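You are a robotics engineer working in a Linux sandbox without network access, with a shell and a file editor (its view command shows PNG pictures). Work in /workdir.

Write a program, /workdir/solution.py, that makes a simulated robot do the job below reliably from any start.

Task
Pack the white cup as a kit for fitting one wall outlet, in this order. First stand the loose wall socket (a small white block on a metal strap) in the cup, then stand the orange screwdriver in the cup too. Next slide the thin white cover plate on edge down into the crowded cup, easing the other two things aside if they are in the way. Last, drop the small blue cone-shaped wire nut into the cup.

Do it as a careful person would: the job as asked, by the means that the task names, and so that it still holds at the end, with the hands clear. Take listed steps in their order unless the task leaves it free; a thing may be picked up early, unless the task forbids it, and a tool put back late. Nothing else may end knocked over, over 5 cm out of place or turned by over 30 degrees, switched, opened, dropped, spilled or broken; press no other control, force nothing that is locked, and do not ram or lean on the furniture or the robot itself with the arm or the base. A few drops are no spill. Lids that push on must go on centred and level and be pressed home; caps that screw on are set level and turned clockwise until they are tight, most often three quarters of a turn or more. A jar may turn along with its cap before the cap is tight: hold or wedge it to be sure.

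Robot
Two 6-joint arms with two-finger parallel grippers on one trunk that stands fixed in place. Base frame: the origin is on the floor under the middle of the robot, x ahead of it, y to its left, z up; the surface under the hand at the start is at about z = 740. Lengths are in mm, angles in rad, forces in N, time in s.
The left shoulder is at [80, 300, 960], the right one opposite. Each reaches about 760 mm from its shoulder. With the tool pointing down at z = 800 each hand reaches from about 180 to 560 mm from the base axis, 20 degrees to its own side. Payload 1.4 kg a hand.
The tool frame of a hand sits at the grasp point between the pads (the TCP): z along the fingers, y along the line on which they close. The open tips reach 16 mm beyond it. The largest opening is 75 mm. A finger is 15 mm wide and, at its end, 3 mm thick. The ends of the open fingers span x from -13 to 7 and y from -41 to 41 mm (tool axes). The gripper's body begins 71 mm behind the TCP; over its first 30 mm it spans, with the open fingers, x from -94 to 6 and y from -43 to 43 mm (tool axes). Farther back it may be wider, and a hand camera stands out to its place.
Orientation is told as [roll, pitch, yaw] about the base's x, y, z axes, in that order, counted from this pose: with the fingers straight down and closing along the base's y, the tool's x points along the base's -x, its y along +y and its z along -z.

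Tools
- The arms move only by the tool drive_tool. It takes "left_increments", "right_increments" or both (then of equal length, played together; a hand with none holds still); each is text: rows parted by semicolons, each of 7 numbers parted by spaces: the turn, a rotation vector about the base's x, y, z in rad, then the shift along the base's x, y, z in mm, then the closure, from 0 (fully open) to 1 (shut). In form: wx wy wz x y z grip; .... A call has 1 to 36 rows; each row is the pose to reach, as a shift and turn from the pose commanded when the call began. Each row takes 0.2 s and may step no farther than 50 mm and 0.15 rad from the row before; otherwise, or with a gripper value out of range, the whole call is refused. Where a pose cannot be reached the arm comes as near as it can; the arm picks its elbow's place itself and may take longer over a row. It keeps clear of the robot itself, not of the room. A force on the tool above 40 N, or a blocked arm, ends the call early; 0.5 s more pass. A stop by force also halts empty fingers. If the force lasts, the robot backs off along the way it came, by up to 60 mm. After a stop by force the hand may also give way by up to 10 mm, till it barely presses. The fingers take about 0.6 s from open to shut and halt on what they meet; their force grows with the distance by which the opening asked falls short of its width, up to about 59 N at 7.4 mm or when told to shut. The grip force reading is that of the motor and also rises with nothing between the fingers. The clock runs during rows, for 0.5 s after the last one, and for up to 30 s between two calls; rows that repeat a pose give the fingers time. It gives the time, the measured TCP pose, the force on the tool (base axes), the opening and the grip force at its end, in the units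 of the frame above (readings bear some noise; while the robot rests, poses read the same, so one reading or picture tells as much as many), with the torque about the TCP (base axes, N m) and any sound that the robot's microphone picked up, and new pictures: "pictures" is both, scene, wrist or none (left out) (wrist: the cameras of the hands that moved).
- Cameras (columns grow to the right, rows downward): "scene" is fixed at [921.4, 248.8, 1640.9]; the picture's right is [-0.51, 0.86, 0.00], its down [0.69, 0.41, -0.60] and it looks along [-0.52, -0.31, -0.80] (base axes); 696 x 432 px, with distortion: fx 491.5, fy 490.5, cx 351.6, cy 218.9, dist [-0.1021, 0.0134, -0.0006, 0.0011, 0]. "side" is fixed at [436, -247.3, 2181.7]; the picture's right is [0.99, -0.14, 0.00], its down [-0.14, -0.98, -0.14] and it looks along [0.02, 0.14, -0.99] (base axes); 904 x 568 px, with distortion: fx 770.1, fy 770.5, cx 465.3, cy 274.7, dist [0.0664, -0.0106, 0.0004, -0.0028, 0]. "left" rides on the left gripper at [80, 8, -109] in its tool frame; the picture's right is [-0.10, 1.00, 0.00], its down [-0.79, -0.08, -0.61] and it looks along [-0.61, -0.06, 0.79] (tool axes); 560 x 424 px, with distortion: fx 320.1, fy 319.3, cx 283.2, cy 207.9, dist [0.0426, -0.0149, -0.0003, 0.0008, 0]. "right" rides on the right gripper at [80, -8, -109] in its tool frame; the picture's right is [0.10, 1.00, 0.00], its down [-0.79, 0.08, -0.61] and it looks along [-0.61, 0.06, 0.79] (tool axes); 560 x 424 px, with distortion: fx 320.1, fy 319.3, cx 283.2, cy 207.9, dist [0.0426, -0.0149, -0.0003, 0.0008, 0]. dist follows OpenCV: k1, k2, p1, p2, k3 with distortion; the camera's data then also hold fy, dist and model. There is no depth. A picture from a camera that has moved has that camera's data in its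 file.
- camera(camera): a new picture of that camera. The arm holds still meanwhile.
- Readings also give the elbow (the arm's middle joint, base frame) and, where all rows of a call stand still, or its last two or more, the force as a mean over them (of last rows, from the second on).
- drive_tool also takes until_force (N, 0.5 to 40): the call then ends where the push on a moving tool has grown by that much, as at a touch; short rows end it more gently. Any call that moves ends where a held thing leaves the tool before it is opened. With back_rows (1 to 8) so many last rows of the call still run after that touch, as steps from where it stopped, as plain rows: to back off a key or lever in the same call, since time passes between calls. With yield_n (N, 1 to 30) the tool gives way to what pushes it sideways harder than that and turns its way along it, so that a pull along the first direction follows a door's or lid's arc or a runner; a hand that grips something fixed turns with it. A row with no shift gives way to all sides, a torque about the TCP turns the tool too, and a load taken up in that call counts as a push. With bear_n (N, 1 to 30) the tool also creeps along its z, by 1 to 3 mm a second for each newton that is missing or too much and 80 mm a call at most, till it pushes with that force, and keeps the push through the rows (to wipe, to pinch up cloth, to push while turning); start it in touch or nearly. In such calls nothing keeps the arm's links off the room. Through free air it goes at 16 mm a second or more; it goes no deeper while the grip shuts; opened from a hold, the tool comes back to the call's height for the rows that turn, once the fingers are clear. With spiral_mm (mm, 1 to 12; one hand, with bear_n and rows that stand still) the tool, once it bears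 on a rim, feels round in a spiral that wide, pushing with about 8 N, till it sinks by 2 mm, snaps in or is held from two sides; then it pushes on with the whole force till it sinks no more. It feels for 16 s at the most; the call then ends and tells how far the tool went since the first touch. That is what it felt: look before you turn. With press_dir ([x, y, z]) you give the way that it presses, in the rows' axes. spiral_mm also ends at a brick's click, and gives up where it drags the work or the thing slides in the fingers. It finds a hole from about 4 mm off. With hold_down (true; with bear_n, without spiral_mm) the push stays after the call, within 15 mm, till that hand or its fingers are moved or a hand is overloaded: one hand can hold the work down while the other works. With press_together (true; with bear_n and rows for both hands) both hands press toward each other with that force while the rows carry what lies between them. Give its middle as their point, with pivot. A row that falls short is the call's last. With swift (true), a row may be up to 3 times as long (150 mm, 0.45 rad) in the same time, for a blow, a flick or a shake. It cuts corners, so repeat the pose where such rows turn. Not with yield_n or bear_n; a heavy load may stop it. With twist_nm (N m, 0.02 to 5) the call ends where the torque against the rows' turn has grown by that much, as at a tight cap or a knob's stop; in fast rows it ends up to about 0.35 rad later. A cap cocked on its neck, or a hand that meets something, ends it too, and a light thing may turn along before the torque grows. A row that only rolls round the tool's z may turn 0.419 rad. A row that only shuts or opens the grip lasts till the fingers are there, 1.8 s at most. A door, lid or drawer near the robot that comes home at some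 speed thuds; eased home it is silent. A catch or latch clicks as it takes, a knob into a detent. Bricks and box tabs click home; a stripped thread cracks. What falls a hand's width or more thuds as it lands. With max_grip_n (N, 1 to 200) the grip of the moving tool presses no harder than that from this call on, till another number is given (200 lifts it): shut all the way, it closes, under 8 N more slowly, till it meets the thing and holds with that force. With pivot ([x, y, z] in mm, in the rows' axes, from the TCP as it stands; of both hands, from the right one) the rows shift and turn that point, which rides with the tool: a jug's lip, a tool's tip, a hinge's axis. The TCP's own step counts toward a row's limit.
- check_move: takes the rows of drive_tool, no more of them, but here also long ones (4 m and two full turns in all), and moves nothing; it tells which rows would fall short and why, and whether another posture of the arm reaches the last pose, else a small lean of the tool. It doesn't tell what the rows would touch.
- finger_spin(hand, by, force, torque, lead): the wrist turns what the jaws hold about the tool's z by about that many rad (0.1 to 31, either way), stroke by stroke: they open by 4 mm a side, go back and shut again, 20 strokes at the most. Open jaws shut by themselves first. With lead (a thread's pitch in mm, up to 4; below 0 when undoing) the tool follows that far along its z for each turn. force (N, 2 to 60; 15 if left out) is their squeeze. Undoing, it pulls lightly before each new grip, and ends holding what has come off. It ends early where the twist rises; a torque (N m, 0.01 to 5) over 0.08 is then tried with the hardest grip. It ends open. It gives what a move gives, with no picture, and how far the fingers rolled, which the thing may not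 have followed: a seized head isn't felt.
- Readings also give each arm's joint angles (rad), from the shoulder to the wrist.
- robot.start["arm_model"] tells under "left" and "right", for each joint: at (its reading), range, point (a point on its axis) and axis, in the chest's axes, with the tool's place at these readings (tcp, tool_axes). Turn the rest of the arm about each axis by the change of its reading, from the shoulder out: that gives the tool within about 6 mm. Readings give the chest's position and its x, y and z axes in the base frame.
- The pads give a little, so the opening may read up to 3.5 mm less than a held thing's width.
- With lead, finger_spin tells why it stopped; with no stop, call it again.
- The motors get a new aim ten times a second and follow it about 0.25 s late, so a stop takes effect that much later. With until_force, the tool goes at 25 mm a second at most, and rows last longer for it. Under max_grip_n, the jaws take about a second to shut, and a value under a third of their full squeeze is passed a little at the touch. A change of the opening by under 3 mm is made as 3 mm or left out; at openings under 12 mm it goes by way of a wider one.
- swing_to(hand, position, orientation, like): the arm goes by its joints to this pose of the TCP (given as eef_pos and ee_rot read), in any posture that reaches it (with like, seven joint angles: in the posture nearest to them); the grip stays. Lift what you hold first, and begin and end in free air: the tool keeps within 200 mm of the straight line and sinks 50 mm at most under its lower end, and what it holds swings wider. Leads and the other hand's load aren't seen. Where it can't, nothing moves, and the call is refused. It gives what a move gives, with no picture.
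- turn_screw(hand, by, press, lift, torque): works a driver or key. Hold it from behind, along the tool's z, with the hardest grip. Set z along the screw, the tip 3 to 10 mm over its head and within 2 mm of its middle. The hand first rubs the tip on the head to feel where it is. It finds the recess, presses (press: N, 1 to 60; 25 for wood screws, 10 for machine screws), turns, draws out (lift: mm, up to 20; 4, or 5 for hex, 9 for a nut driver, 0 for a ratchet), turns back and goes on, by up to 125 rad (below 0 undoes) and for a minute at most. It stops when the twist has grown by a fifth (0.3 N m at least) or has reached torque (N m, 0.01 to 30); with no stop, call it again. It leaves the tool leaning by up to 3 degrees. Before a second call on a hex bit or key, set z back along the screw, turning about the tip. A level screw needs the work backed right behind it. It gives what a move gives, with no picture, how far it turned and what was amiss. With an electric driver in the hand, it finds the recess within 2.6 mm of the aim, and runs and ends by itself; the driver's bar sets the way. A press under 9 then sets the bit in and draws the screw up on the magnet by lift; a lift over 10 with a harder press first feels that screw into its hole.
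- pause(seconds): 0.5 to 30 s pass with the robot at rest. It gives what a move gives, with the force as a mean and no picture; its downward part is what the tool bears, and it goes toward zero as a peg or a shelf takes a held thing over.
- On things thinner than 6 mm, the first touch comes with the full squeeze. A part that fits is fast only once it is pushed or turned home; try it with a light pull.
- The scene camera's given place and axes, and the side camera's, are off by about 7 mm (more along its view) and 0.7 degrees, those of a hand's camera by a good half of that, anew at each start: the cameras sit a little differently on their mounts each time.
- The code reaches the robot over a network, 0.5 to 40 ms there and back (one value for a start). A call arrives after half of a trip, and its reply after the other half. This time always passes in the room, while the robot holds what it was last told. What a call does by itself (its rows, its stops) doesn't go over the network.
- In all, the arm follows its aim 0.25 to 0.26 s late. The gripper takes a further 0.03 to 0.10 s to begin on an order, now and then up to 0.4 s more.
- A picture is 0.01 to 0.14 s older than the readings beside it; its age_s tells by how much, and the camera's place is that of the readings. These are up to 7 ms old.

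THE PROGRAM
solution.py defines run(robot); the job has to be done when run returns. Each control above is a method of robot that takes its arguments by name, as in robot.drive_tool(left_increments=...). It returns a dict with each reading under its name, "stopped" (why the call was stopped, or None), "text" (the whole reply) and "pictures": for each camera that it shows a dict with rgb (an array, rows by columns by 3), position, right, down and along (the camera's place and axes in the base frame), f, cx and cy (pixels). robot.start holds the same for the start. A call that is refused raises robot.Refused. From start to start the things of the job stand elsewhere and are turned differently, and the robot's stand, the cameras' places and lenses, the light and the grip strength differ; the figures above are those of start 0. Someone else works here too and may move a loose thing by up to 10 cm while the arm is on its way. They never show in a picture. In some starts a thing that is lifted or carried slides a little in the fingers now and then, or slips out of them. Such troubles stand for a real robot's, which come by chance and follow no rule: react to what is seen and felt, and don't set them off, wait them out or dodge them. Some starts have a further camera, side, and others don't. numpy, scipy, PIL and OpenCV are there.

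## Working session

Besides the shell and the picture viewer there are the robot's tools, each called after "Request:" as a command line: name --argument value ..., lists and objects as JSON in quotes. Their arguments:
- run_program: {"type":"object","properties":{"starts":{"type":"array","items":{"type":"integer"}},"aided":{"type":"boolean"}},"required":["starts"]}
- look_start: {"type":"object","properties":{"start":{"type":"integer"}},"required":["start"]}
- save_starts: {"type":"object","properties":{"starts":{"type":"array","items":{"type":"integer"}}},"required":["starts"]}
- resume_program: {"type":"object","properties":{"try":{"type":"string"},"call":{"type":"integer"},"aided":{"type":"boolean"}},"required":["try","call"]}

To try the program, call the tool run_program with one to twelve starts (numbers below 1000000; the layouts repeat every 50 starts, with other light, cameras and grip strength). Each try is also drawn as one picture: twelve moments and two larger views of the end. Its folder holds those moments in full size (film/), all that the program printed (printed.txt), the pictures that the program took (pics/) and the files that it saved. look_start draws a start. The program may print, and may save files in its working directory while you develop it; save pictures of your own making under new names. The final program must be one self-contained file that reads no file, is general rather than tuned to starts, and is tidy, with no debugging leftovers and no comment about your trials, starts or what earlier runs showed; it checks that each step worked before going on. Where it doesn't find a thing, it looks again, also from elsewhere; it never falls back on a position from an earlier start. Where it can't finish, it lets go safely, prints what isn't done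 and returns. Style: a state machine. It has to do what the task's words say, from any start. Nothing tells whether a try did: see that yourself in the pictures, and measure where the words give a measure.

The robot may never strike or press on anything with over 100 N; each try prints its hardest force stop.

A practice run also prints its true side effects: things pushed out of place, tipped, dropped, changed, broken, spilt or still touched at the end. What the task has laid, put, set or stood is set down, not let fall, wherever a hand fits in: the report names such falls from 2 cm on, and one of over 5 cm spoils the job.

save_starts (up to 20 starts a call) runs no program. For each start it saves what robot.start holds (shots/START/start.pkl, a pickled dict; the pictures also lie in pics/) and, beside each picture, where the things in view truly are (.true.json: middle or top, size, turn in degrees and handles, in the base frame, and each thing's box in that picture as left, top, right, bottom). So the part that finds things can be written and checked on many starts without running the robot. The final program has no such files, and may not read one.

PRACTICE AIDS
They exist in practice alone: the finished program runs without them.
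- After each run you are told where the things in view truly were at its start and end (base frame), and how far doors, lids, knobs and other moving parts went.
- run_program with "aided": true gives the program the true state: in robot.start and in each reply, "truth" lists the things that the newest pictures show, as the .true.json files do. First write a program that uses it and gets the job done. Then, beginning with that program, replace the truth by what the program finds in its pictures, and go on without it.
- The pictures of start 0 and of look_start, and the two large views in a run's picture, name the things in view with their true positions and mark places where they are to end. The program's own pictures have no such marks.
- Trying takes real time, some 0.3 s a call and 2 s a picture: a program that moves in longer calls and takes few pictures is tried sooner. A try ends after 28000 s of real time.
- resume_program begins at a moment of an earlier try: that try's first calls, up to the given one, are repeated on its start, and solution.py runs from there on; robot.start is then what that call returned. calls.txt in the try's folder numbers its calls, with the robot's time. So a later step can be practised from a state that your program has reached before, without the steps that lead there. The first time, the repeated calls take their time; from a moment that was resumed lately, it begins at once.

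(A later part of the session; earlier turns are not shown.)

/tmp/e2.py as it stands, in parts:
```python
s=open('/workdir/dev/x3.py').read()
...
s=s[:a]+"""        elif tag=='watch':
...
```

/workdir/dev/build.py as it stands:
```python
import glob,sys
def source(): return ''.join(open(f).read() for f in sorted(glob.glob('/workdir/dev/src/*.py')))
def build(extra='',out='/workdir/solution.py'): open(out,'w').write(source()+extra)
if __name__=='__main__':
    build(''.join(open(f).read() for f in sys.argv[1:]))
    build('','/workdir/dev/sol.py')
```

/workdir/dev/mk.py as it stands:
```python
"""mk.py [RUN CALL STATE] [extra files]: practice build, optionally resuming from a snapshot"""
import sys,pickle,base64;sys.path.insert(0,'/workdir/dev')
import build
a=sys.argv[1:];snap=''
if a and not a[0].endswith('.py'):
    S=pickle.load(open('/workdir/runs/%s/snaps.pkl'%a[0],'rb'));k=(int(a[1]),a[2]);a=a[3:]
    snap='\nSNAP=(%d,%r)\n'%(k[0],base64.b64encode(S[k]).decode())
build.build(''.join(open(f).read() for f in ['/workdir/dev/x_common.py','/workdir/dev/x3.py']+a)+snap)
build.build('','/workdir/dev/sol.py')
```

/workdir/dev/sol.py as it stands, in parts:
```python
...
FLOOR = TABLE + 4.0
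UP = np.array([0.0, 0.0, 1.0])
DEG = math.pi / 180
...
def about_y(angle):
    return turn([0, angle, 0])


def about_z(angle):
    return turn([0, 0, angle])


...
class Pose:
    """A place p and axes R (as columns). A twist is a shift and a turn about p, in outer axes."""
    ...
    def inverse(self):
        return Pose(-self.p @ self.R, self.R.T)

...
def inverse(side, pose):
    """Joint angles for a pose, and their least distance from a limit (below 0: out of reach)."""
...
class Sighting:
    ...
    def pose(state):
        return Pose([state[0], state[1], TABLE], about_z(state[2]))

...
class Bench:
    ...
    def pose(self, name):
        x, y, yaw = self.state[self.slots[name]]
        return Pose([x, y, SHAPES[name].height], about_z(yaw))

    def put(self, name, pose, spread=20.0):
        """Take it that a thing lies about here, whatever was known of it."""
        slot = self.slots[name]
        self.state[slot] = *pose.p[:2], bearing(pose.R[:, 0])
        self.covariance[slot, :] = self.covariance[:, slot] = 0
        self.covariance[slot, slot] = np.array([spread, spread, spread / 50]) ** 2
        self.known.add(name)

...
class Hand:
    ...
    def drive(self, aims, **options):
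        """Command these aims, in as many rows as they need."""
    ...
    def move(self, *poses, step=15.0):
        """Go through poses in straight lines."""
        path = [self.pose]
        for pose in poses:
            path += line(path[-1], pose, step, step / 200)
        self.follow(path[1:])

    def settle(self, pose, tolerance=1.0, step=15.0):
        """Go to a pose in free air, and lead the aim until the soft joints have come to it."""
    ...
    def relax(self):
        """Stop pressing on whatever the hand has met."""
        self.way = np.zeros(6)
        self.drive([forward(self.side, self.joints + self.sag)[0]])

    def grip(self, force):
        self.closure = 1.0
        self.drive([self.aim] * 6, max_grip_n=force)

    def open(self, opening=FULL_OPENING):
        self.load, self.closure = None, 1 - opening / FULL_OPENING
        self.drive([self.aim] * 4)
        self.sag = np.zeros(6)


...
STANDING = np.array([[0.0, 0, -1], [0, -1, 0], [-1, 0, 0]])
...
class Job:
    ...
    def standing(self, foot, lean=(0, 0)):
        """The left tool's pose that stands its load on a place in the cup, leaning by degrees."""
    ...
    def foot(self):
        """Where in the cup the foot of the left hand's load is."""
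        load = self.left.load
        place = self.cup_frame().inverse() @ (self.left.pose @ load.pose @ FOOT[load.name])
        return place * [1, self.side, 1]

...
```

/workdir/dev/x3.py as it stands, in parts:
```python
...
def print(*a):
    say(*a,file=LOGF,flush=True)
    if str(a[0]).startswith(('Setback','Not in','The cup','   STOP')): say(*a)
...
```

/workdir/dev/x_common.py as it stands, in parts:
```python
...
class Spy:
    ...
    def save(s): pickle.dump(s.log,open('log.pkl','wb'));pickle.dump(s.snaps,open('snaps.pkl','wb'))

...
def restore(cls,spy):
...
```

```bash
cd /workdir; cat dev/src/03_vision.py
```

```text
# -------------------------------------------------------------------------------------- vision

BENCH = np.array([[200.0, -520.0], [800.0, 700.0]])
CELL = 2.0
FAINT_SLOPE = 0.012
FAINT_NEAR = 0.04       # seen from close by, mere shading is as steep as this
SIZE_DOUBT = 0.006


def sample(image, pixels):
    pixels = np.atleast_2d(pixels).astype(np.float32)
    flat = pixels.reshape(-1, pixels.shape[-2], 2)
    values = cv2.remap(image, flat[..., 0], flat[..., 1], cv2.INTER_LINEAR)
    return values.reshape(pixels.shape[:-1] + image.shape[2:])


def slopes(plane):
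    return np.dstack([cv2.Sobel(plane, cv2.CV_32F, 1, 0), cv2.Sobel(plane, cv2.CV_32F, 0, 1)]) / 8


def directions(slope, faint=FAINT_SLOPE):
    return slope / (np.hypot(slope[..., :1], slope[..., 1:]) + np.float32(faint))


def camera_pose(picture):
    u, _, v = np.linalg.svd(np.array([picture['right'], picture['down'], picture['along']]).T)
    return Pose(picture['position'], u @ v)


class Camera:
    """A camera's lens and pose, and the part of its picture that nothing known hides."""

    def __init__(self, picture, pose):
        self.pose = pose
        self.focal = np.array([picture['f'], picture.get('fy', picture['f'])])
        self.middle = np.array([picture['cx'], picture['cy']])
        self.lens = np.array(picture.get('dist', np.zeros(5)), float)
        self.clear = np.zeros(picture['rgb'].shape[:2], np.float32)
        self.clear[3:-3, 3:-3] = 1

    def project(self, points):
        local = (points - self.pose.p) @ self.pose.R
        depth = np.maximum(local[..., 2], 1.0)
        x, y = np.clip(local[..., 0] / depth, -1.3, 1.3), np.clip(local[..., 1] / depth, -1.3, 1.3)
        k1, k2, p1, p2 = self.lens[:4]
        rr = x * x + y * y
        scale = 1 + k1 * rr + k2 * rr * rr
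        return np.stack([x * scale + 2 * p1 * x * y + p2 * (rr + 2 * x * x),
                         y * scale + 2 * p2 * x * y + p1 * (rr + 2 * y * y)],
                        -1) * self.focal + self.middle

    def ray(self, pixel):
        flat = cv2.undistortPoints(((np.array(pixel, float) - self.middle) / self.focal)
                                   .reshape(1, 1, 2), np.eye(3), self.lens).ravel()
        return self.pose.R @ [*flat, 1]

    def on_level(self, pixel, height):
        ray = self.ray(pixel)
        return self.pose.p + ray * (height - self.pose.p[2]) / min(ray[2], -1e-3)

    def shows(self, points):
        return sample(self.clear, self.project(np.atleast_2d(points))) > 0.9

    def blind(self, points):
        """Leave out the part of the picture that lies behind these points' hull."""
        hull = cv2.convexHull(self.project(points).astype(np.int32))
        cv2.fillConvexPoly(self.clear, hull, 0)
        cv2.polylines(self.clear, [hull], True, 0, 7)


class View(Camera):
    """A picture, as planes of lightness and colour with their slopes."""

    def __init__(self, picture, pose, faint=FAINT_SLOPE):
        super().__init__(picture, pose)
        self.faint = faint
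        logs = np.log(cv2.GaussianBlur(picture['rgb'].astype(np.float32), (0, 0), 0.9) + 12)
        red, green, blue = logs.transpose(2, 0, 1)
        self.planes = np.dstack([logs.mean(2), red - blue, green - (red + blue) / 2])
        self.planes -= np.median(self.planes, axis=(0, 1))
        self.slopes = np.dstack([slopes(self.planes[..., LIGHT]),
                                 slopes(cv2.GaussianBlur(self.planes[..., WARMTH], (0, 0), 0.8))])
        self.fields = {}

    def edges(self, outline):
        """Where an outline falls in the picture, and the normals to its left."""
        pixels = self.project(outline[:, :3])
        along = self.project(outline[:, :3] + outline[:, 3:6]) - pixels
        along /= np.linalg.norm(along, axis=1, keepdims=True) + 1e-9
        return pixels, np.c_[along[:, 1], -along[:, 0]]

    def agreement(self, outline, pixels, normals, field=None):
        """The picture's slope across an outline, with the sign that the outline expects."""
        slope = sample(self.slopes if field is None else field, pixels)
        slope = np.where(outline[:, 7:8] == LIGHT, slope[..., :2], slope[..., 2:])
        across = slope[..., 0] * normals[:, 0] + slope[..., 1] * normals[:, 1]
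        along = slope[..., 0] * normals[:, 1] - slope[..., 1] * normals[:, 0]
        sign = outline[:, 6]
        return sign * across + (1 - np.abs(sign)) * (np.abs(across) - np.abs(along))

    def field(self, blur):
        """The slopes, each scaled to nearly unit length unless it is faint."""
        if blur not in self.fields:
            slope = cv2.GaussianBlur(self.slopes, (0, 0), blur) if blur else self.slopes
            faint = self.faint / (1 + blur)
            both = np.dstack([directions(slope[..., :2], faint),
                              directions(slope[..., 2:], 2 * faint)])
            self.fields[blur] = both * self.clear[..., None]
        return self.fields[blur]


class Sighting:
    """A fitted pose, the covariance of its twist, and how well the picture bears it out."""

    def __init__(self, pose, covariance, score, share):
        self.pose, self.covariance, self.score, self.share = pose, covariance, score, share


def outline_at(view, outline, pose):
    return placed(outline(pose.inverse() @ view.pose.p), pose)


def best_match(view, outline, poses, shifts, blur=1.3):
    """Of some poses, each tried with all these shifts, the one that fits best."""
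    scores = []
    for pose in poses:
        rows = outline_at(view, outline, pose)
        pixels = view.project(rows[:, :3] + shifts[:, None])
        agreement = view.agreement(rows, pixels, view.edges(rows)[1], view.field(blur))
        scores.append(agreement @ (0.7 + 0.3 * np.abs(rows[:, 6])))
    which, where = np.unravel_index(np.argmax(scores), np.shape(scores))
    return poses[which] + shifts[where]


def slide(view, outline, poses, across, along):
    """Of some poses, shifted across and along the line of sight, the one that fits best."""
    sight = poses[0].p - view.pose.p
    steps = max(2, min(10, round(across * view.focal[0] / norm(sight) / 2)))
    axes = [view.pose.R[:, 0] * across, view.pose.R[:, 1] * across, sight / norm(sight) * along]
    grid = np.linspace(-1, 1, 2 * steps + 1)
    return best_match(view, outline, poses, lattice(grid, grid, np.linspace(-1, 1, 7)) @ axes)


def swivel(view, outline, pose, reach):
    """Turn a pose about the camera, by up to so many pixels, to where it fits best."""
    rows = outline_at(view, outline, pose)
    pixels, normals = view.edges(rows)
    shifts = np.array(list(itertools.product(range(-reach, reach + 1, 2), repeat=2)))
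    scores = view.agreement(rows, pixels + shifts[:, None], normals, view.field(2)).sum(1)
    a, b = (view.ray(view.project(pose.p) + shift) for shift in (0, shifts[scores.argmax()]))
    return pose.turned_about(view.pose.p, turn(np.cross(a, b) / norm(a) / norm(b)))


def fit(view, outline, guess, spread, reaches=(5, 4, 3, 2.5, 2, 2)):
    """Draw a pose onto the picture's edges; spread is how far (mm, degrees) it may be off."""
    pose, prior = guess, np.diag((np.array(spread) * [1, 1, 1, DEG, DEG, DEG]) ** -2.0)
    for reach in reaches:
        rows = outline_at(view, outline, pose)
        pixels, normals = view.edges(rows)
        offsets = np.arange(-reach, reach + 0.1, 0.25)
        line = pixels + offsets[:, None, None] * normals
        sideways = normals[:, ::-1] * [1.5, -1.5]
        strength = sum(view.agreement(rows, line + k * sideways, normals) for k in (-1, 0, 1)) / 3
        peaks = np.zeros_like(strength)
        peaks[1:-1] = strength[1:-1] * ((strength[1:-1] >= strength[2:])
                                        & (strength[1:-1] >= strength[:-2]))
        best = (peaks * np.exp(-0.5 * (offsets / reach) ** 2)[:, None]).argmax(0)
        trust = np.clip(peaks[best, np.arange(len(rows))] / 0.02, 0, 1) * view.shows(rows[:, :3])
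        trust *= (0.7 + 0.3 * np.abs(rows[:, 6])) * np.where(rows[:, 7] == LIGHT, 1, 0.7)
        pull = np.stack([((view.project(rows[:, :3] + axis * 0.1) - pixels) * normals).sum(1) * 10
                         for axis in np.eye(3)], 1)
        design = np.c_[pull, np.cross(rows[:, :3] - pose.p, pull)]
        step = np.zeros(6)
        for soft in (reach, reach / 2, 0.7, 0.7):
            weights = trust ** 2 / (1 + ((offsets[best] - design @ step) / soft) ** 2) / 0.7 ** 2
            information = design.T * weights @ design + prior
            step = np.linalg.solve(information, design.T @ (weights * offsets[best])
                                   - prior @ guess.twist_to(pose))
        pose = pose.twisted(step)
    rows = outline_at(view, outline, pose)
    shown = view.shows(rows[:, :3])
    score = view.agreement(rows, *view.edges(rows), view.field(0)).sum() / max(shown.sum(), 20)
    covariance = np.linalg.inv(information)
    covariance[:3, :3] += np.outer(pose.p - view.pose.p, pose.p - view.pose.p) * SIZE_DOUBT ** 2
    return Sighting(pose, covariance, score, shown.mean())


def bench_grid(window, height):
    xs, ys = (np.arange(window[0][k], window[1][k], CELL) for k in (0, 1))
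    return np.dstack([*np.meshgrid(xs, ys), np.full((len(ys), len(xs)), height)])


def pattern_guesses(view, shape, window, count):
    """Resting poses at which a level pattern best matches the picture, seen from above."""
    height = shape.height + shape.pattern[:, 2].mean()
    margin = shape.half[0] + 10
    grid = bench_grid(window + [[-margin], [margin]], height)
    pixels = view.project(grid)
    clear = cv2.erode(sample(view.clear, pixels), np.ones((3, 3)))
    fineness = view.focal[0] * CELL / max(view.pose.p[2] - height, 60.0)
    light = cv2.GaussianBlur(view.planes[..., LIGHT], (0, 0), max(0.3, fineness / 2))
    field = directions(slopes(cv2.GaussianBlur(sample(light, pixels), (0, 0), 0.7)))
    field = cv2.GaussianBlur(field * clear[..., None], (0, 0), 0.9)
    half = int(margin / CELL)
    best, best_yaw = np.full(clear.shape, -1.0), np.zeros(clear.shape)
    for yaw in np.arange(0, shape.repeat, 7.5 * DEG):
        rows = placed(shape.pattern, Pose(R=about_z(yaw)))
        kernel = np.zeros((2 * half + 1, 2 * half + 1, 2), np.float32)
        cells = np.round(rows[:, :2] / CELL).astype(int) + half
        np.add.at(kernel, (cells[:, 1], cells[:, 0]), np.c_[-rows[:, 4], rows[:, 3]] * rows[:, 6:7])
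        score = sum(cv2.filter2D(field[..., k], -1, kernel[..., k]) for k in (0, 1)) / len(rows)
        best_yaw[score > best] = yaw
        best = np.maximum(best, score)
    best[~inside(grid, window)] = -1
    guesses = []
    for _ in range(count):
        row, column = np.unravel_index(best.argmax(), best.shape)
        guesses.append(Pose([*grid[row, column, :2], shape.height], about_z(best_yaw[row, column])))
        best[max(0, row - 5):row + 6, max(0, column - 5):column + 6] = -1
    return guesses


def inside(points, window):
    return ((points[..., :2] >= window[0]) & (points[..., :2] <= window[1])).all(-1)


COLOURS = {
    'orange': lambda warmth, green: (warmth > 0.5) & (green > -0.2) & (green < 0.04),
    'blue': lambda warmth, green: (warmth < -0.27) & (green < 0.04),
    'red': lambda warmth, green: (warmth > 0.45) & (green < -0.24),
    'green': lambda warmth, green: green > 0.3,
}


def blobs(view, colour, height, window=BENCH):
    """Patches of a colour, each as its place at this height, its area in mm2 and its pixels."""
    mask = COLOURS[colour](view.planes[..., WARMTH], view.planes[..., GREEN]) & (view.clear > 0)
    mask = cv2.morphologyEx(mask.astype(np.uint8), cv2.MORPH_CLOSE, np.ones((3, 3)))
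    count, labels, stats, middles = cv2.connectedComponentsWithStats(mask)
    found = []
    for k in range(1, count):
        place = view.on_level(middles[k], height)
        if stats[k, 4] >= 6 and inside(place, window):
            scale = (place - view.pose.p) @ view.pose.R[:, 2] / view.focal[0]
            found.append((place, stats[k, 4] * scale ** 2, np.argwhere(labels == k)[:, ::-1]))
    return found


def driver_guesses(view, shape, window):
    """Poses that put the screwdriver's neck on an orange patch and its grip on a dark bar."""
    bar = np.array([[[x, y, 0] for x in range(-68, -20, 6)] for y in (0, 26, -26)], float)
    ranked = []
    for neck, area, _ in blobs(view, 'orange', shape.height + 2, window):
        if 60 < area < 1300:
            poses = [Pose([*neck[:2], shape.height], about_z(yaw))
                     for yaw in np.arange(0, 360, 3) * DEG]
            pixels = view.project(np.array([pose @ bar for pose in poses]))
            light, clear = sample(view.planes, pixels)[..., LIGHT], sample(view.clear, pixels)
            contrast = (light[:, 1:] - light[:, :1]) * clear[:, 1:] * clear[:, :1]
            darkness = np.tanh(2 * contrast).mean((1, 2))
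            darkness = sum(np.roll(darkness, k) for k in range(-2, 3))
            for _ in range(2):
                k = darkness.argmax()
                ranked.append((darkness[k], poses[k] @ Pose([8, 0, 0])))
                darkness[np.arange(k - 10, k + 11) % len(poses)] = -9
    return [pose for dark, pose in sorted(ranked, key=lambda item: -item[0])[:5] if dark > 0.5]


def nut_sightings(view, shape, window):
    sightings = []
    for place, area, pixels in blobs(view, 'blue', shape.height, window):
        scale = (place - view.pose.p) @ view.pose.R[:, 2] / view.focal[0]
        extent = 4 * math.sqrt(np.linalg.eigvalsh(np.cov(pixels.T))[1]) * scale
        if 70 < area < 650 and extent < 45:
            score = 0.9 - 0.4 * abs(math.log(area / 280))
            covariance = np.diag([scale + 1] * 3 + [1] * 3) ** 2
            covariance[:3, :3] += np.outer(place - view.pose.p, place - view.pose.p)
            sightings.append(Sighting(Pose(place), covariance, score, 1.0))
    return sightings


def home_in(view, shape, guess, across):
    """Fit a resting thing to the picture from a rough guess."""
    along = min(25, max(across, 0.08 * norm(guess.p - view.pose.p)))
    yaws = (0,) if shape.repeat < DEG else (-8, -4, 0, 4, 8)
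    guess = slide(view, shape.outline, [Pose(guess.p, about_z(a * DEG) @ guess.R) for a in yaws],
                  across, along)
    guess = slide(view, shape.outline, [guess], 4, along / 3)
    level = fit(view, shape.outline, guess, (10, 10, 5, 1.5, 1.5, 6), (5, 4, 3))
    return fit(view, shape.outline, level.pose, (15, 15, 15, 5, 5, 5), (3, 2, 2))


def find(view, name, window=BENCH, expected=None):
    """Sightings of a thing at rest on the table within a window, the best first."""
    shape = SHAPES[name]
    if name == 'nut':
        sightings = nut_sightings(view, shape, window)
    else:
        guesses = (driver_guesses(view, shape, window) if shape.pattern is None
                   else pattern_guesses(view, shape, window, 4))
        sightings = [home_in(view, shape, guess, 8) for guess in guesses]
        if expected:
            sightings += [home_in(view, shape, expected, 18),
                          home_in(view, shape, swivel(view, shape.outline, expected, 56), 6)]
    return sorted((s for s in sightings if s.share > 0.45), key=lambda s: -s.score)


def aloft(name):
    """A thing's outline for when it may be seen against any background."""
    def outline(eye):
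        rows = SHAPES[name].outline(eye).copy()
        rows[rows[:, 7] == LIGHT, 6] *= 0.3
        return rows
    return outline


def find_in_fingers(view, name, guess, play):
    """Fit a thing between the fingers, in the tool's axes; play is how far it may be to a side."""
    poses = [guess.turned_about(guess @ [(guess.inverse().p)[0], 0, 0],
                                about_y(tip * DEG) @ about_z(swing * DEG))
             for tip in range(-28, 29, 4) for swing in ((0, -4, 4) if play > 2 else (0,))]
    steps = np.arange(-16, 17, 2)
    guess = best_match(view, aloft(name), poses, lattice(steps, steps[abs(steps) <= play], steps), 2)
    return fit(view, aloft(name), guess, (4, 2, 4, 2, 6, 2))


def fit_silhouette(view, pixels, corners, start, yaws):
    """The pose on the table at which a convex body best covers a patch of pixels."""
    patch = np.zeros(view.clear.shape, np.uint8)
    cv2.fillConvexPoly(patch, cv2.convexHull(pixels.astype(np.int32)), 1)
    patch, clear = patch[::2, ::2], view.clear[::2, ::2] > 0

    def pose(state):
        return Pose([state[0], state[1], TABLE], about_z(state[2]))

    def misfit(state):
        cover = np.zeros(patch.shape, np.uint8)
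        hull = cv2.convexHull((view.project(pose(state) @ corners) * 4).astype(np.int32))
        cv2.fillConvexPoly(cover, hull, 1, shift=3)
        return ((cover != patch) & clear).sum() / patch.sum()

    def descend(state):
        for step in (16, 16, 8, 8, 8, 4, 4, 4, 2, 2, 1):
            moves = np.vstack([np.zeros(3), np.eye(3), -np.eye(3)]) * [step, step, step * DEG]
            state = min(state + moves, key=misfit)
        return state

    best = min((descend(np.r_[start[:2], yaw]) for yaw in yaws), key=misfit)
    return pose(best), misfit(best)


def find_clutter(view, name):
    """Where a thing stands that the hands must keep off, if the picture shows it well."""
    kind = CLUTTER[name]
    patches = [blob for blob in blobs(view, kind.colour, TABLE + kind.corners[:, 2].mean(),
                                      BENCH - [[0, 0], [120, 0]]) if blob[1] > 1200]
    if patches:
        place, _, pixels = max(patches, key=lambda blob: blob[1])
        pose, misfit = fit_silhouette(view, pixels, kind.corners, place, kind.yaws)
        if misfit < 0.6 and view.shows(pose @ kind.corners).mean() > 0.55:
            return Sighting(pose, None, 1 - misfit, 1.0)
    return None
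```

```bash
cd /workdir; grep -n "stand_socket" -A6 runs/016_start22/trace.txt | head -12; python3 dev/seq.py 016_start22 29 38 socket; echo; grep -n "stand_socket" -A5 runs/015_start4/trace.txt | head -8; grep -n "stand_socket" -A5 runs/016_start5/trace.txt | head -8;  grep -n "stand_socket" -A5 runs/016_start4/trace.txt | head -8
```

```text
22: 29    55s stand_socket socket
23-      #32 h20 foot [ 8  2 20] mid [15  2 72] cup err [ 3.  -0.9]  | soc [12  1 72] t89
24-      #33 h-2 foot [13  0  0] mid [23  0 52] cup err [ 3.  -0.9]  | soc [20  2 52] t87
25-      #33 down foot [13  0  0] mid [23  0 52] cup err [ 3.  -0.9]  | soc [20  2 52] t87
26- 36    66s inspect socket
27-      #37 see cup 0.64/1.00  pre [-1.  -0.3  0.5] err [ 2.9 -1.7]
28-      #40 see cup 0.61/0.94  pre [-3.4  0.3  2.6] err [ 2.2 -2.2]
29 55.2s driL cup [530 104 744] op 17 tcp [  7   5 213] f [-2  0 -1] | soc [  7  -1 180] y-117 t90
30 56.7s driL cup [530 104 744] op 17 tcp [ 10   7 164] f [-1  0  2] | soc [  9   1 131] y-117 t90
31 58.5s driL cup [530 104 744] op 17 tcp [ 13   6 103] f [-2 -1  2] | soc [11  2 71] y-117 t89
32 59.2s driL cup [530 104 744] op 17 tcp [ 13   6 105] f [ 3 -2 -4] | soc [12  1 72] y-117 t89
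33 61.5s driL cup [530 104 744] op 17 tcp [21  4 86] f [-4  2  0] | soc [20  2 52] y-117 t87
34 62.3s driL cup [530 104 744] op 17 tcp [22  5 87] f [-2  0 -2] | soc [20  2 53] y-117 t88
35 63.8s driL cup [529 104 744] op 30 tcp [23  5 87] f [-1  1  0] | soc [ 5 -1 36] y-121 t49
36 66.3s driL cup [529 104 744] op 30 tcp [-32   9 160] f [ 4 -2 -2] | soc [ 5 -1 36] y-121 t49
37 0.0s cam cup [529 104 744] | soc [ 5 -1 36] y-121 t49
38 71.7s dri cup [529 104 744] op 75 tcp [ -26 -523  268] f [3 0 2] | soc [ 5 -1 36] y-121 t49

24: 30    65s stand_socket socket
25-      #31 h18 foot [-0.6 -2.4  8.1] mid [10.  -2.2 59.6] cup err [ 2.  -0.1] yaw -66.0 | soc [ 7.9 -1.5 59. ] tilt 87 z [750.0, 856.0]
26-      #32 h-3 foot [17.5  1.8  4.2] mid [26.3  1.5 56. ] cup err [-13.2  -2.1] yaw -66.0 | soc [ 9.2 -2.2 56. ] tilt 89 z [748.0, 852.0]
27-      #32 down foot [17.5  1.8  4.2] mid [26.3  1.5 56. ] cup err [-13.2  -2.1] yaw -66.0 | soc [ 9.2 -2.2 56. ] tilt 89 z [748.0, 852.0]
28- 35    74s inspect socket
29-      #36 see cup 0.74/1.00  pre [13.  -3.3  0.6] err [ 1.6 -1.9]
35: 57    84s stand_socket socket
36-      #62 h20 foot [ 6 -2 20] mid [15 -3 72] cup err [2.9 2.1]  | soc [13 -3 71] t89
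37-      #63 h-2 foot [12 -1  0] mid [22 -1 51] cup err [2.9 2.1]  | soc [21 -3 52] t88
38-      #63 down foot [12 -1  0] mid [22 -1 51] cup err [2.9 2.1]  | soc [21 -3 52] t88
39- 66    97s inspect socket
40-      #67 see cup 0.64/1.00  pre [-0.9 -0.7 -0.4] err [ 2.5 -0.1]
39: 56    92s stand_socket socket
40-      #61 h20 foot [ 7  1 21] mid [15  1 72] cup err [-3.2  1. ]  | soc [11  1 74] t112
41-      #62 h-2 foot [20  2  8] mid [28  1 60] cup err [-15.9   1. ]  | soc [11  1 62] t110
42-      #62 down foot [20  2  8] mid [28  1 60] cup err [-15.9   1. ]  | soc [11  1 62] t110
43- 65   104s inspect socket
44-      #66 see cup 0.76/1.00  pre [15.6 -7.3  0.8] err [ 2.7 -0.8]
```

```bash
cd /workdir; cat > dev/x5.py <<'E'
class EJob(TJob):
    def show(s,tag):
        t=s.robot.raw['socket'];c=s.robot.raw['cup'];C=Pose([*s.robot.T['cup'].p[:2],FLOOR],about_z(s.facing)).inverse()
        say(tag,(C@t['centre']).round(),t['tilt'],c.get('centre',c.get('top'))[::2],end=' | ');return t['tilt']
    def truesock(s):
        t=s.robot.raw['socket'];return Pose(np.array(t['centre'])+s.bias,about_z(s.facing)@about_y((90-t['tilt'])*DEG)@STANDING)
    def stand_socket(s):
        h=s.left;L=h.load
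        h.move(s.standing((5,-1,80)),step=10);h.settle(s.standing((5,-1,20)),1.5,step=10)
        s.bias=0;s.bias=(h.pose@L.pose).p-s.truesock().p;P0=h.pose.inverse()@s.truesock();cb=s.bench.pose('cup').p-s.robot.T['cup'].p
        for x,z,lean,soft in ((14,-2,3,1),(17,-2,3,1),(14,2,3,1),(17,2,1,1),(20,-2,3,1),(11,3,3,1),(11,-4,0,1),(12,-2,4,0),(10,-2,4,0),(10,2,4,0),(14,-2,3,0),(14,1,2,0),(17,-2,2,0),(20,0,2,0)):
            s.bench.put('cup',s.robot.T['cup']+cb,1.0)
            h.settle(s.standing((7,-2,14),(1,0)),1.5,step=10)
            h.move(s.standing((x,-2,8),(lean,0)),s.standing((x,-2,z),(lean,0)),step=3);s.show('\n%d,%d,%d,%d'%(x,z,lean,soft))
            h.relax()
            if soft:
                h.drive([h.aim]*3,max_grip_n=2)
                h.load=None
                h.closure=1-21/75;h.drive([h.aim]*2)
            h.open(30)
            if abs(s.show('open')-90)>25: break
            h.settle(s.truesock()@P0.inverse()-UP*.5,1.0,step=4)
            h.grip(30);h.load=L;L.pose=h.pose.inverse()@s.truesock()
        s.todo=[];s.finish=lambda:0
    def recover(s): s.finish=lambda:0
def run(robot):
    spy=Spy(robot)
    try: restore(EJob,spy).run()
    finally: spy.save()
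E
python3 dev/mk.py 016_start22 29 stand_socket dev/x5.py
```

```text
(no output)
```

Request:
resume_program --try "016_start22" --call 29 --aided true

```text
start 22: the program ran to its end; ended at 110 s after 46 calls; force stops 0; side effects: none; picture: runs/018_start22/film.png
truly, at the start (base frame, mm): unfitted wall receptacle middle [363.0, 234.0, 752.0], turned -97.0 degrees; wash cup top [530.0, 104.0, 744.0], turned -5.0 degrees; cross screwdriver middle [399.0, -299.0, 755.0], turned 137.0 degrees; outlet cover plate middle [420.0, 133.0, 743.0], turned -2.0 degrees; wire nut middle [545.0, 185.0, 752.0], turned -107.0 degrees; laser level switch middle [574.0, -389.0, 841.0], turned to -0.0 degrees (shut 0.0, open 44.0); laser level middle [580.0, -400.0, 787.0], turned -75.0 degrees; flagging tape middle [460.0, -94.0, 755.0], turned -90.0 degrees; brush cup middle [530.0, 104.0, 795.0], turned -5.0 degrees; wire nut middle [654.0, 374.0, 755.0], turned -97.0 degrees; stud finder middle [420.0, -580.0, 756.0], turned 70.0 degrees; wire nut middle [682.0, 342.0, 755.0], turned -87.0 degrees; stud finder switch middle [405.0, -620.0, 778.0], turned to -0.0 degrees (shut 0.0, open 44.0); wire nut middle [654.0, 469.0, 755.0], turned -180.0 degrees; wire nut middle [710.0, 311.0, 755.0], turned -171.0 degrees; wire nut middle [682.0, 438.0, 755.0], turned -175.0 degrees
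truly, at the end (base frame, mm): unfitted wall receptacle middle [546.0, 104.0, 780.0], turned -121.0 degrees; wash cup top [542.0, 107.0, 744.0], turned -5.0 degrees; cross screwdriver middle [399.0, -299.0, 755.0], turned 137.0 degrees; outlet cover plate middle [420.0, 133.0, 743.0], turned -2.0 degrees; wire nut middle [545.0, 185.0, 752.0], turned -107.0 degrees; brush cup middle [542.0, 107.0, 795.0], turned -5.0 degrees; flagging tape middle [460.0, -94.0, 755.0], turned -90.0 degrees; voltage pen switch middle [759.0, -27.0, 767.0], turned to -0.0 degrees (shut 0.0, open 44.0); wire nut middle [710.0, 311.0, 755.0], turned -171.0 degrees; wire nut middle [682.0, 342.0, 755.0], turned -87.0 degrees; voltage pen middle [813.0, -18.0, 751.0], turned 10.0 degrees; wire nut middle [654.0, 374.0, 755.0], turned -97.0 degrees; wire nut middle [738.0, 342.0, 755.0], turned 7.0 degrees; parts tray middle [710.0, 390.0, 754.0], turned -90.0 degrees; print button middle [900.0, 95.0, 792.0], slid to -0.0 (shut 0.0, open 3.0); wire nut middle [710.0, 406.0, 755.0], turned -173.0 degrees
truly, parts that move: laser level switch turns from 0 (shut) to 44 (open) degrees: -0 at the start, -0 to -0 on the way, -0 at the end; stud finder switch turns from 0 (shut) to 44 (open) degrees: -0 at the start, -0 to -0 on the way, -0 at the end; voltage pen switch turns from 0 (shut) to 44 (open) degrees: -0 at the start, -0 to -0 on the way, -0 at the end; print button slides from 0 (shut) to 3 (open) mm: -0 at the start, -0 to -0 on the way, -0 at the end; label dial turns from 0 (shut) to 120 (open) degrees: 0 at the start, 0 to 0 on the way, 0 at the end

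14,-2,3,1 [21.  1. 52.] 87 [532.0, 795.0] | open [21.  0. 52.] 86 [533.0, 795.0] | 
17,-2,3,1 [22.  1. 52.] 88 [537.0, 795.0] | open [22. -1. 52.] 87 [539.0, 795.0] | 
14,2,3,1 [21.  2. 54.] 86 [539.0, 795.0] | open [19.  3. 51.] 86 [539.0, 795.0] | 
17,2,1,1 [21. -1. 55.] 89 [542.0, 795.0] | open [ 5. -1. 36.] 49 [542.0, 795.0] |
```

```bash
cd /workdir; python3 - <<'E'
s=open('dev/x5.py').read()
a=s.index('for x,z,lean,soft in');b=s.index('\n',a)
s=s[:a]+'for x,z,lean,soft in ((8,-5,6,1),(12,-5,6,1),(4,-5,6,1),(8,-5,2,1),(12,-5,2,1),(8,-5,10,1),(4,-5,2,1),(15,-5,3,1),(8,-5,6,0),(12,-5,6,0),(4,-5,6,0),(8,-5,2,0),(12,-5,2,0),(8,-5,10,0),(4,-5,2,0),(8,0,6,1),(8,2,6,1),(4,2,6,1),(15,-5,3,0),(0,-5,0,1)):'+s[b:]
s=s.replace("            h.relax()\n","").replace("(7,-2,14),(1,0)","(min(x,7),-2,14),(lean-3,0)").replace("s.standing((x,-2,8),(lean,0))","s.standing((x,-2,5),(lean-2,0))")
open('dev/x5.py','w').write(s)
E
python3 dev/mk.py 016_start22 29 stand_socket dev/x5.py
```

```text
(no output)
```

Request:
resume_program --try "016_start22" --call 29 --aided true

```text
start 22: the program ran to its end; ended at 131 s after 59 calls; force stops 0; side effects: none; picture: runs/019_start22/film.png
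truly, at the start (base frame, mm): unfitted wall receptacle middle [363.0, 234.0, 752.0], turned -97.0 degrees; wash cup top [530.0, 104.0, 744.0], turned -5.0 degrees; cross screwdriver middle [399.0, -299.0, 755.0], turned 137.0 degrees; outlet cover plate middle [420.0, 133.0, 743.0], turned -2.0 degrees; wire nut middle [545.0, 185.0, 752.0], turned -107.0 degrees; laser level switch middle [574.0, -389.0, 841.0], turned to -0.0 degrees (shut 0.0, open 44.0); laser level middle [580.0, -400.0, 787.0], turned -75.0 degrees; flagging tape middle [460.0, -94.0, 755.0], turned -90.0 degrees; brush cup middle [530.0, 104.0, 795.0], turned -5.0 degrees; wire nut middle [654.0, 374.0, 755.0], turned -97.0 degrees; stud finder middle [420.0, -580.0, 756.0], turned 70.0 degrees; wire nut middle [682.0, 342.0, 755.0], turned -87.0 degrees; stud finder switch middle [405.0, -620.0, 778.0], turned to -0.0 degrees (shut 0.0, open 44.0); wire nut middle [654.0, 469.0, 755.0], turned -180.0 degrees; wire nut middle [710.0, 311.0, 755.0], turned -171.0 degrees; wire nut middle [682.0, 438.0, 755.0], turned -175.0 degrees
truly, at the end (base frame, mm): unfitted wall receptacle middle [557.0, 105.0, 780.0], turned -99.0 degrees; wash cup top [552.0, 105.0, 744.0], turned -9.0 degrees; cross screwdriver middle [399.0, -299.0, 755.0], turned 137.0 degrees; outlet cover plate middle [420.0, 133.0, 743.0], turned -2.0 degrees; wire nut middle [545.0, 185.0, 752.0], turned -107.0 degrees; brush cup middle [552.0, 105.0, 795.0], turned -9.0 degrees; flagging tape middle [460.0, -94.0, 755.0], turned -90.0 degrees; voltage pen switch middle [759.0, -27.0, 767.0], turned to -0.0 degrees (shut 0.0, open 44.0); wire nut middle [710.0, 311.0, 755.0], turned -171.0 degrees; voltage pen middle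 [813.0, -18.0, 751.0], turned 10.0 degrees; wire nut middle [682.0, 342.0, 755.0], turned -87.0 degrees; wire nut middle [654.0, 374.0, 755.0], turned -97.0 degrees; wire nut middle [738.0, 342.0, 755.0], turned 7.0 degrees; parts tray middle [710.0, 390.0, 754.0], turned -90.0 degrees; print button middle [900.0, 95.0, 792.0], slid to -0.0 (shut 0.0, open 3.0); label dial middle [900.0, 168.0, 800.0], turned to 0.0 degrees (shut 0.0, open 120.0)
truly, parts that move: laser level switch turns from 0 (shut) to 44 (open) degrees: -0 at the start, -0 to -0 on the way, -0 at the end; stud finder switch turns from 0 (shut) to 44 (open) degrees: -0 at the start, -0 to -0 on the way, -0 at the end; voltage pen switch turns from 0 (shut) to 44 (open) degrees: -0 at the start, -0 to -0 on the way, -0 at the end; print button slides from 0 (shut) to 3 (open) mm: -0 at the start, -0 to -0 on the way, -0 at the end; label dial turns from 0 (shut) to 120 (open) degrees: 0 at the start, 0 to 0 on the way, 0 at the end

8,-5,6,1 [20.  2. 51.] 85 [530.0, 795.0] | open [20.  1. 51.] 84 [530.0, 795.0] | 
12,-5,6,1 [20.  1. 51.] 84 [536.0, 795.0] | open [21.  0. 51.] 84 [536.0, 795.0] | 
4,-5,6,1 [19.  2. 51.] 82 [541.0, 795.0] | open [19.  2. 51.] 82 [541.0, 795.0] | 
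8,-5,2,1 [18.  3. 54.] 89 [542.0, 795.0] | open [21.  5. 51.] 86 [543.0, 795.0] | 
12,-5,2,1 [19.  3. 52.] 89 [544.0, 795.0] | open [22.  5. 51.] 85 [544.0, 795.0] | 
8,-5,10,1 [19.  5. 51.] 81 [550.0, 795.0] | open [ 5.  2. 36.] 49 [552.0, 795.0] |
```

```bash
cd /workdir; python3 dev/seq.py 019_start22 1 59 socket | cut -c1-110 | awk 'NR<12 || NR>40'; python3 dev/seq.py 018_start22 38 46 socket; python3 - <<'E'
import pickle
L=pickle.load(open('/workdir/runs/019_start22/log.pkl','rb'))
print([t for t in L[-1][2]['truth'] if 'recept' in t['name'] or 'cup' in t['name']]);print(L[-1][2]['text'])
E
```

```text
1 56.7s driL cup [530 104 744] op 17 tcp [ 10   6 164] f [-2  0  3] | soc [  9   1 131] y-117 t90
2 58.5s driL cup [530 104 744] op 17 tcp [ 10   6 104] f [0 0 3] | soc [ 9  1 71] y-117 t90
3 59.2s driL cup [530 104 744] op 17 tcp [  9   6 104] f [ 4 -1 -4] | soc [ 9  0 72] y-117 t90
4 60.1s driL cup [530 104 744] op 17 tcp [ 15   7 100] f [-4  3  2] | soc [13  2 67] y-117 t87
5 61.0s driL cup [530 104 744] op 17 tcp [16  5 98] f [-6  3  1] | soc [13  2 65] y-117 t87
6 61.7s driL cup [530 104 744] op 17 tcp [15  7 98] f [ 0  0 -4] | soc [13  2 64] y-117 t86
7 62.4s driL cup [530 104 744] op 17 tcp [ 17   7 100] f [ 2 -1 -1] | soc [15  2 67] y-117 t87
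8 63.1s driL cup [530 104 744] op 17 tcp [ 16   4 100] f [ 2 -1 -2] | soc [14  1 66] y-117 t87
9 65.3s driL cup [530 104 744] op 17 tcp [23  6 85] f [-4  1  1] | soc [20  2 51] y-117 t85
10 66.4s driL cup [530 104 744] op 18 tcp [23  6 85] f [-4  0  1] | soc [20  2 51] y-117 t85
11 68.0s driL cup [530 104 744] op 22 tcp [23  6 84] f [-2  0  2] | soc [20  1 51] y-117 t84
41 106.6s driL cup [542 104 744] op 22 tcp [21  4 85] f [-2  1  1] | soc [22  4 52] y-105 t86
42 108.1s driL cup [543 105 744] op 30 tcp [20  2 86] f [-2  2  2] | soc [21  5 51] y-101 t86
43 109.4s driL cup [543 106 744] op 30 tcp [25  8 85] f [-1 -2 -3] | soc [21  4 52] y-102 t85
44 110.1s driL cup [544 106 744] op 30 tcp [24  9 85] f [ 0  0 -2] | soc [21  4 51] y-103 t86
45 112.4s driL cup [544 106 744] op 17 tcp [24  9 85] f [1 0 0] | soc [20  6 51] y-100 t86
46 113.6s driL cup [544 107 744] op 17 tcp [ 6  4 92] f [ 5 -2 -5] | soc [ 4  3 59] y-99 t89
47 114.3s driL cup [544 107 744] op 17 tcp [10  3 99] f [ 1  0 -3] | soc [10  3 67] y-100 t91
48 116.4s driL cup [544 107 744] op 17 tcp [22  3 84] f [-4  2 -1] | soc [19  3 52] y-99 t89
49 117.6s driL cup [544 107 744] op 17 tcp [22  3 84] f [-3  1  1] | soc [19  3 52] y-99 t89
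50 118.7s driL cup [544 107 744] op 21 tcp [22  3 85] f [-2  2  2] | soc [21  5 52] y-93 t86
51 120.2s driL cup [544 107 744] op 30 tcp [22  3 85] f [-3  2  0] | soc [22  5 51] y-98 t85
52 121.5s driL cup [546 108 744] op 30 tcp [24  8 84] f [-1 -1 -2] | soc [21  4 51] y-101 t85
53 123.8s driL cup [546 108 744] op 17 tcp [24  9 84] f [ 1 -1  1] | soc [20  6 51] y-100 t85
54 124.8s driL cup [546 108 744] op 17 tcp [17  4 92] f [ 1  1 -4] | soc [12  3 58] y-100 t82
55 125.5s driL cup [546 108 744] op 17 tcp [22  4 99] f [ 3 -1 -3] | soc [17  3 65] y-99 t83
56 127.6s driL cup [550 106 744] op 17 tcp [25  5 85] f [-4  3  1] | soc [19  5 51] y-100 t81
57 128.7s driL cup [550 106 744] op 17 tcp [25  5 85] f [-2  0  2] | soc [19  5 51] y-99 t81
58 129.9s driL cup [550 105 744] op 21 tcp [25  6 85] f [-2  1  2] | soc [ 4  2 36] y-99 t49
59 131.4s driL cup [552 105 744] op 30 tcp [23  5 85] f [-2  2  1] | soc [ 5  2 36] y-99 t49
38 100.7s driL cup [539 104 744] op 17 tcp [22  6 83] f [-2 -1  2] | soc [20  2 51] y-116 t85
39 101.6s driL cup [538 106 744] op 17 tcp [11  4 90] f [ 6 -3 -4] | soc [11  0 58] y-116 t87
40 102.3s driL cup [538 106 744] op 17 tcp [13  6 95] f [ 3  0 -1] | soc [14  1 65] y-116 t89
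41 103.0s driL cup [538 106 744] op 17 tcp [13  6 96] f [-2  0 -3] | soc [14  1 65] y-116 t89
42 105.0s driL cup [542 107 744] op 17 tcp [21  1 85] f [-4  3  2] | soc [21 -1 55] y-115 t89
43 105.7s driL cup [542 107 744] op 17 tcp [21  1 85] f [ 0  1 -1] | soc [21 -1 54] y-115 t89
44 106.8s driL cup [542 107 744] op 18 tcp [21  1 86] f [1 0 0] | soc [21 -1 55] y-115 t89
45 108.2s driL cup [542 107 744] op 20 tcp [22  2 87] f [0 1 0] | soc [ 5 -1 36] y-121 t49
46 109.8s driL cup [542 107 744] op 30 tcp [22  2 88] f [ 0  0 -1] | soc [ 5 -1 36] y-121 t49
[{'name': 'unfitted wall receptacle', 'centre': [557.0, 105.0, 780.0], 'size': [33.0, 104.0, 25.0], 'yaw': -99.0, 'tilt': 49, 'foot_top_z': [732.0, 827.0]}, {'name': 'wash cup', 'top': [552.0, 105.0, 744.0], 'size': [55.0, 55.0], 'yaw': -9.0}, {'name': 'brush cup', 'centre': [552.0, 105.0, 795.0], 'size': [90.0, 88.0, 110.0], 'yaw': -9.0, 'tilt': 0, 'foot_top_z': [740.0, 850.0]}]
clock: 131.4
left_eef_pos: [575.1, 100.4, 828.7]
left_ee_rot: [0.024, -1.017, -0.489]
left_ft_force: [-1.5, 1.6, 1.4]
left_mean force: [-2.82, 1.72, 1.81]
left_moment: [0.03, 0.04, -0.01]
left_opening: 30.2
left_finger_force: 0.1
left_joint angles: [0.346, 0.686, 0.0, 1.876, -0.435, 1.473, -0.075]
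left_elbow: [235.9, 236.0, 1163.9]
right_eef_pos: [366.0, 10.5, 982.9]
right_ee_rot: [-0.044, -0.763, 0.721]
right_ft_force: [-0.9, -1.5, 0.1]
right_mean force: [-0.77, -0.79, -0.02]
right_moment: [0.0, 0.03, 0.04]
right_opening: 75.0
right_finger_force: 0.1
right_joint angles: [0.831, 0.127, 0.0, 1.822, 0.436, 1.689, 0.08]
right_elbow: [96.1, -260.9, 1222.0]
left joints allow a turn about the tool's z of: [1.92, -2.094]
chest position: [0.1, 0.1, 959.9]
chest axes: [[1.0, 0.0, 0.0], [0.0, 1.0, 0.0], [0.0, 0.0, 1.0]]
```

```bash
cd /workdir; python3 - <<'E'
s=open('dev/x5.py').read()
a=s.index('for x,z,lean,soft in');b=s.index('\n',a)
s=s[:a]+'for x,z,lean,soft in ((8,-2,3,1),(6,-2,3,1),(8,-2,0,1),(8,0,3,1),(8,-2,5,1),(10,-2,3,1),(6,0,0,1),(4,-2,3,1),(8,2,3,1),(6,-2,-3,1),(8,-2,3,0),(6,-2,3,0),(8,-2,0,0),(8,0,3,0),(8,-2,5,0),(10,-2,3,0),(6,0,0,0),(4,-2,3,0),(8,2,3,0),(2,-2,0,1),(0,0,0,1),(-3,0,0,1)):'+s[b:]
s=s.replace("            if soft:","            h.relax()\n            if soft:").replace("(min(x,7),-2,14),(lean-3,0)","(x-1,-2,14),(lean-1,0)").replace("(x,-2,5),(lean-2,0)","(x,-2,5),(lean,0)").replace("h.move(s.standing((x,-2,5),(lean,0)),s.standing((x,-2,z),(lean,0)),step=3)","h.move(s.standing((x-1,-2,z),(lean,0)),step=3)")
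s=s.replace(",t['tilt'],c.get('centre',c.get('top'))[::2],",",t['tilt'],int(c.get('centre',c.get('top'))[0]),")
s=s.replace("h.settle(s.truesock()@P0.inverse()-UP*.5,1.0,step=4)","h.move(s.truesock()@P0.inverse()-UP*.5,step=4)")
open('dev/x5.py','w').write(s)
E
python3 dev/mk.py 016_start22 29 stand_socket dev/x5.py
```

```text
(no output)
```

Request:
resume_program --try "016_start22" --call 29 --aided true

```text
start 22: the program ran to its end; ended at 84 s after 25 calls; force stops 0; side effects: none; picture: runs/020_start22/film.png
truly, at the start (base frame, mm): unfitted wall receptacle middle [363.0, 234.0, 752.0], turned -97.0 degrees; wash cup top [530.0, 104.0, 744.0], turned -5.0 degrees; cross screwdriver middle [399.0, -299.0, 755.0], turned 137.0 degrees; outlet cover plate middle [420.0, 133.0, 743.0], turned -2.0 degrees; wire nut middle [545.0, 185.0, 752.0], turned -107.0 degrees; laser level switch middle [574.0, -389.0, 841.0], turned to -0.0 degrees (shut 0.0, open 44.0); laser level middle [580.0, -400.0, 787.0], turned -75.0 degrees; flagging tape middle [460.0, -94.0, 755.0], turned -90.0 degrees; brush cup middle [530.0, 104.0, 795.0], turned -5.0 degrees; wire nut middle [654.0, 374.0, 755.0], turned -97.0 degrees; stud finder middle [420.0, -580.0, 756.0], turned 70.0 degrees; wire nut middle [682.0, 342.0, 755.0], turned -87.0 degrees; stud finder switch middle [405.0, -620.0, 778.0], turned to -0.0 degrees (shut 0.0, open 44.0); wire nut middle [654.0, 469.0, 755.0], turned -180.0 degrees; wire nut middle [710.0, 311.0, 755.0], turned -171.0 degrees; wire nut middle [682.0, 438.0, 755.0], turned -175.0 degrees
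truly, at the end (base frame, mm): unfitted wall receptacle middle [535.0, 102.0, 780.0], turned -98.0 degrees; wash cup top [530.0, 102.0, 744.0], turned -5.0 degrees; cross screwdriver middle [399.0, -299.0, 755.0], turned 137.0 degrees; outlet cover plate middle [420.0, 133.0, 743.0], turned -2.0 degrees; wire nut middle [545.0, 185.0, 752.0], turned -107.0 degrees; brush cup middle [530.0, 102.0, 795.0], turned -5.0 degrees; flagging tape middle [460.0, -94.0, 755.0], turned -90.0 degrees; voltage pen switch middle [759.0, -27.0, 767.0], turned to -0.0 degrees (shut 0.0, open 44.0); wire nut middle [710.0, 311.0, 755.0], turned -171.0 degrees; wire nut middle [682.0, 342.0, 755.0], turned -87.0 degrees; voltage pen middle [813.0, -18.0, 751.0], turned 10.0 degrees; wire nut middle [654.0, 374.0, 755.0], turned -97.0 degrees; wire nut middle [738.0, 342.0, 755.0], turned 7.0 degrees; parts tray middle [710.0, 390.0, 754.0], turned -90.0 degrees; wire nut middle [710.0, 406.0, 755.0], turned -173.0 degrees; print button middle [900.0, 95.0, 792.0], slid to -0.0 (shut 0.0, open 3.0)
truly, parts that move: laser level switch turns from 0 (shut) to 44 (open) degrees: -0 at the start, -0 to -0 on the way, -0 at the end; stud finder switch turns from 0 (shut) to 44 (open) degrees: -0 at the start, -0 to -0 on the way, -0 at the end; voltage pen switch turns from 0 (shut) to 44 (open) degrees: -0 at the start, -0 to -0 on the way, -0 at the end; print button slides from 0 (shut) to 3 (open) mm: -0 at the start, -0 to -0 on the way, -0 at the end; label dial turns from 0 (shut) to 120 (open) degrees: 0 at the start, 0 to 0 on the way, 0 at the end

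8,-2,3,1 [14.  3. 53.] 87 530 | open [19.  2. 51.] 82 531 | 
6,-2,3,1 [15.  1. 55.] 88 532 | open [ 5.  2. 36.] 49 530 |
```

```bash
cd /workdir; python3 - <<'E'
s=open('dev/x5.py').read()
a=s.index('        for x,z,lean,soft in');b=s.index("            if abs(s.show('open')")
s=s[:a]+'''        for x,lean in ((9,2),(7,2),(11,2),(9,0),(9,4),(6,0),(12,4),(6,4),(12,0),(9,2),(10,1),(4,2),(14,2),(9,-3),(9,7),(9,2),(3,-2),(2,5)):
            s.bench.put('cup',s.robot.T['cup']+cb,1.0)
            h.move(s.standing((x,-2,22),(lean,0)),step=8)
            h.settle(s.standing((x,-2,8),(lean,0)),1.5,step=8)
            h.move(s.standing((x,-2,2),(lean,0)),step=3)
            for z in range(-1,-14,-3):
                before=s.foot()[2];h.move(s.standing((x,-2,z),(lean,0)),step=99)
                if before-s.foot()[2]<1.3: break
            s.show('\\n%d,%d z%d %s'%(x,lean,z,s.foot().round()))
            h.drive([h.aim]*2,max_grip_n=2)
            h.load=None
            h.closure=1-21/75;h.drive([h.aim]*2)
            h.open(30)
'''+s[b:]
open('dev/x5.py','w').write(s)
E
python3 dev/mk.py 016_start22 29 stand_socket dev/x5.py
```

```text
(no output)
```

Request:
resume_program --try "016_start22" --call 29 --aided true

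```text
start 22: the program ran to its end; ended at 86 s after 30 calls; force stops 0; side effects: wash cup is still touched; picture: runs/021_start22/film.png
truly, at the start (base frame, mm): unfitted wall receptacle middle [363.0, 234.0, 752.0], turned -97.0 degrees; wash cup top [530.0, 104.0, 744.0], turned -5.0 degrees; cross screwdriver middle [399.0, -299.0, 755.0], turned 137.0 degrees; outlet cover plate middle [420.0, 133.0, 743.0], turned -2.0 degrees; wire nut middle [545.0, 185.0, 752.0], turned -107.0 degrees; laser level switch middle [574.0, -389.0, 841.0], turned to -0.0 degrees (shut 0.0, open 44.0); laser level middle [580.0, -400.0, 787.0], turned -75.0 degrees; flagging tape middle [460.0, -94.0, 755.0], turned -90.0 degrees; brush cup middle [530.0, 104.0, 795.0], turned -5.0 degrees; wire nut middle [654.0, 374.0, 755.0], turned -97.0 degrees; stud finder middle [420.0, -580.0, 756.0], turned 70.0 degrees; wire nut middle [682.0, 342.0, 755.0], turned -87.0 degrees; stud finder switch middle [405.0, -620.0, 778.0], turned to -0.0 degrees (shut 0.0, open 44.0); wire nut middle [654.0, 469.0, 755.0], turned -180.0 degrees; wire nut middle [710.0, 311.0, 755.0], turned -171.0 degrees; wire nut middle [682.0, 438.0, 755.0], turned -175.0 degrees
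truly, at the end (base frame, mm): unfitted wall receptacle middle [536.0, 105.0, 780.0], turned -97.0 degrees; wash cup top [531.0, 105.0, 744.0], turned -7.0 degrees; cross screwdriver middle [399.0, -299.0, 755.0], turned 137.0 degrees; outlet cover plate middle [420.0, 133.0, 743.0], turned -2.0 degrees; wire nut middle [545.0, 185.0, 752.0], turned -107.0 degrees; brush cup middle [531.0, 105.0, 795.0], turned -7.0 degrees; flagging tape middle [460.0, -94.0, 755.0], turned -90.0 degrees; voltage pen switch middle [759.0, -27.0, 767.0], turned to -0.0 degrees (shut 0.0, open 44.0); wire nut middle [710.0, 311.0, 755.0], turned -171.0 degrees; wire nut middle [682.0, 342.0, 755.0], turned -87.0 degrees; voltage pen middle [813.0, -18.0, 751.0], turned 10.0 degrees; wire nut middle [654.0, 374.0, 755.0], turned -97.0 degrees; wire nut middle [738.0, 342.0, 755.0], turned 7.0 degrees; parts tray middle [710.0, 390.0, 754.0], turned -90.0 degrees; wire nut middle [710.0, 406.0, 755.0], turned -173.0 degrees; print button middle [900.0, 95.0, 792.0], slid to -0.0 (shut 0.0, open 3.0)
truly, parts that move: laser level switch turns from 0 (shut) to 44 (open) degrees: -0 at the start, -0 to -0 on the way, -0 at the end; stud finder switch turns from 0 (shut) to 44 (open) degrees: -0 at the start, -0 to -0 on the way, -0 at the end; voltage pen switch turns from 0 (shut) to 44 (open) degrees: -0 at the start, -0 to -0 on the way, -0 at the end; print button slides from 0 (shut) to 3 (open) mm: -0 at the start, -0 to -0 on the way, -0 at the end; label dial turns from 0 (shut) to 120 (open) degrees: 0 at the start, 0 to 0 on the way, 0 at the end

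9,2 z-1 [10. -1.  2.] [16.  3. 54.] 88 530 | open [20.  1. 51.] 83 530 | 
7,2 z-4 [10. -3.  2.] [15.  3. 54.] 89 531 | open [ 5.  2. 36.] 49 531 |
```

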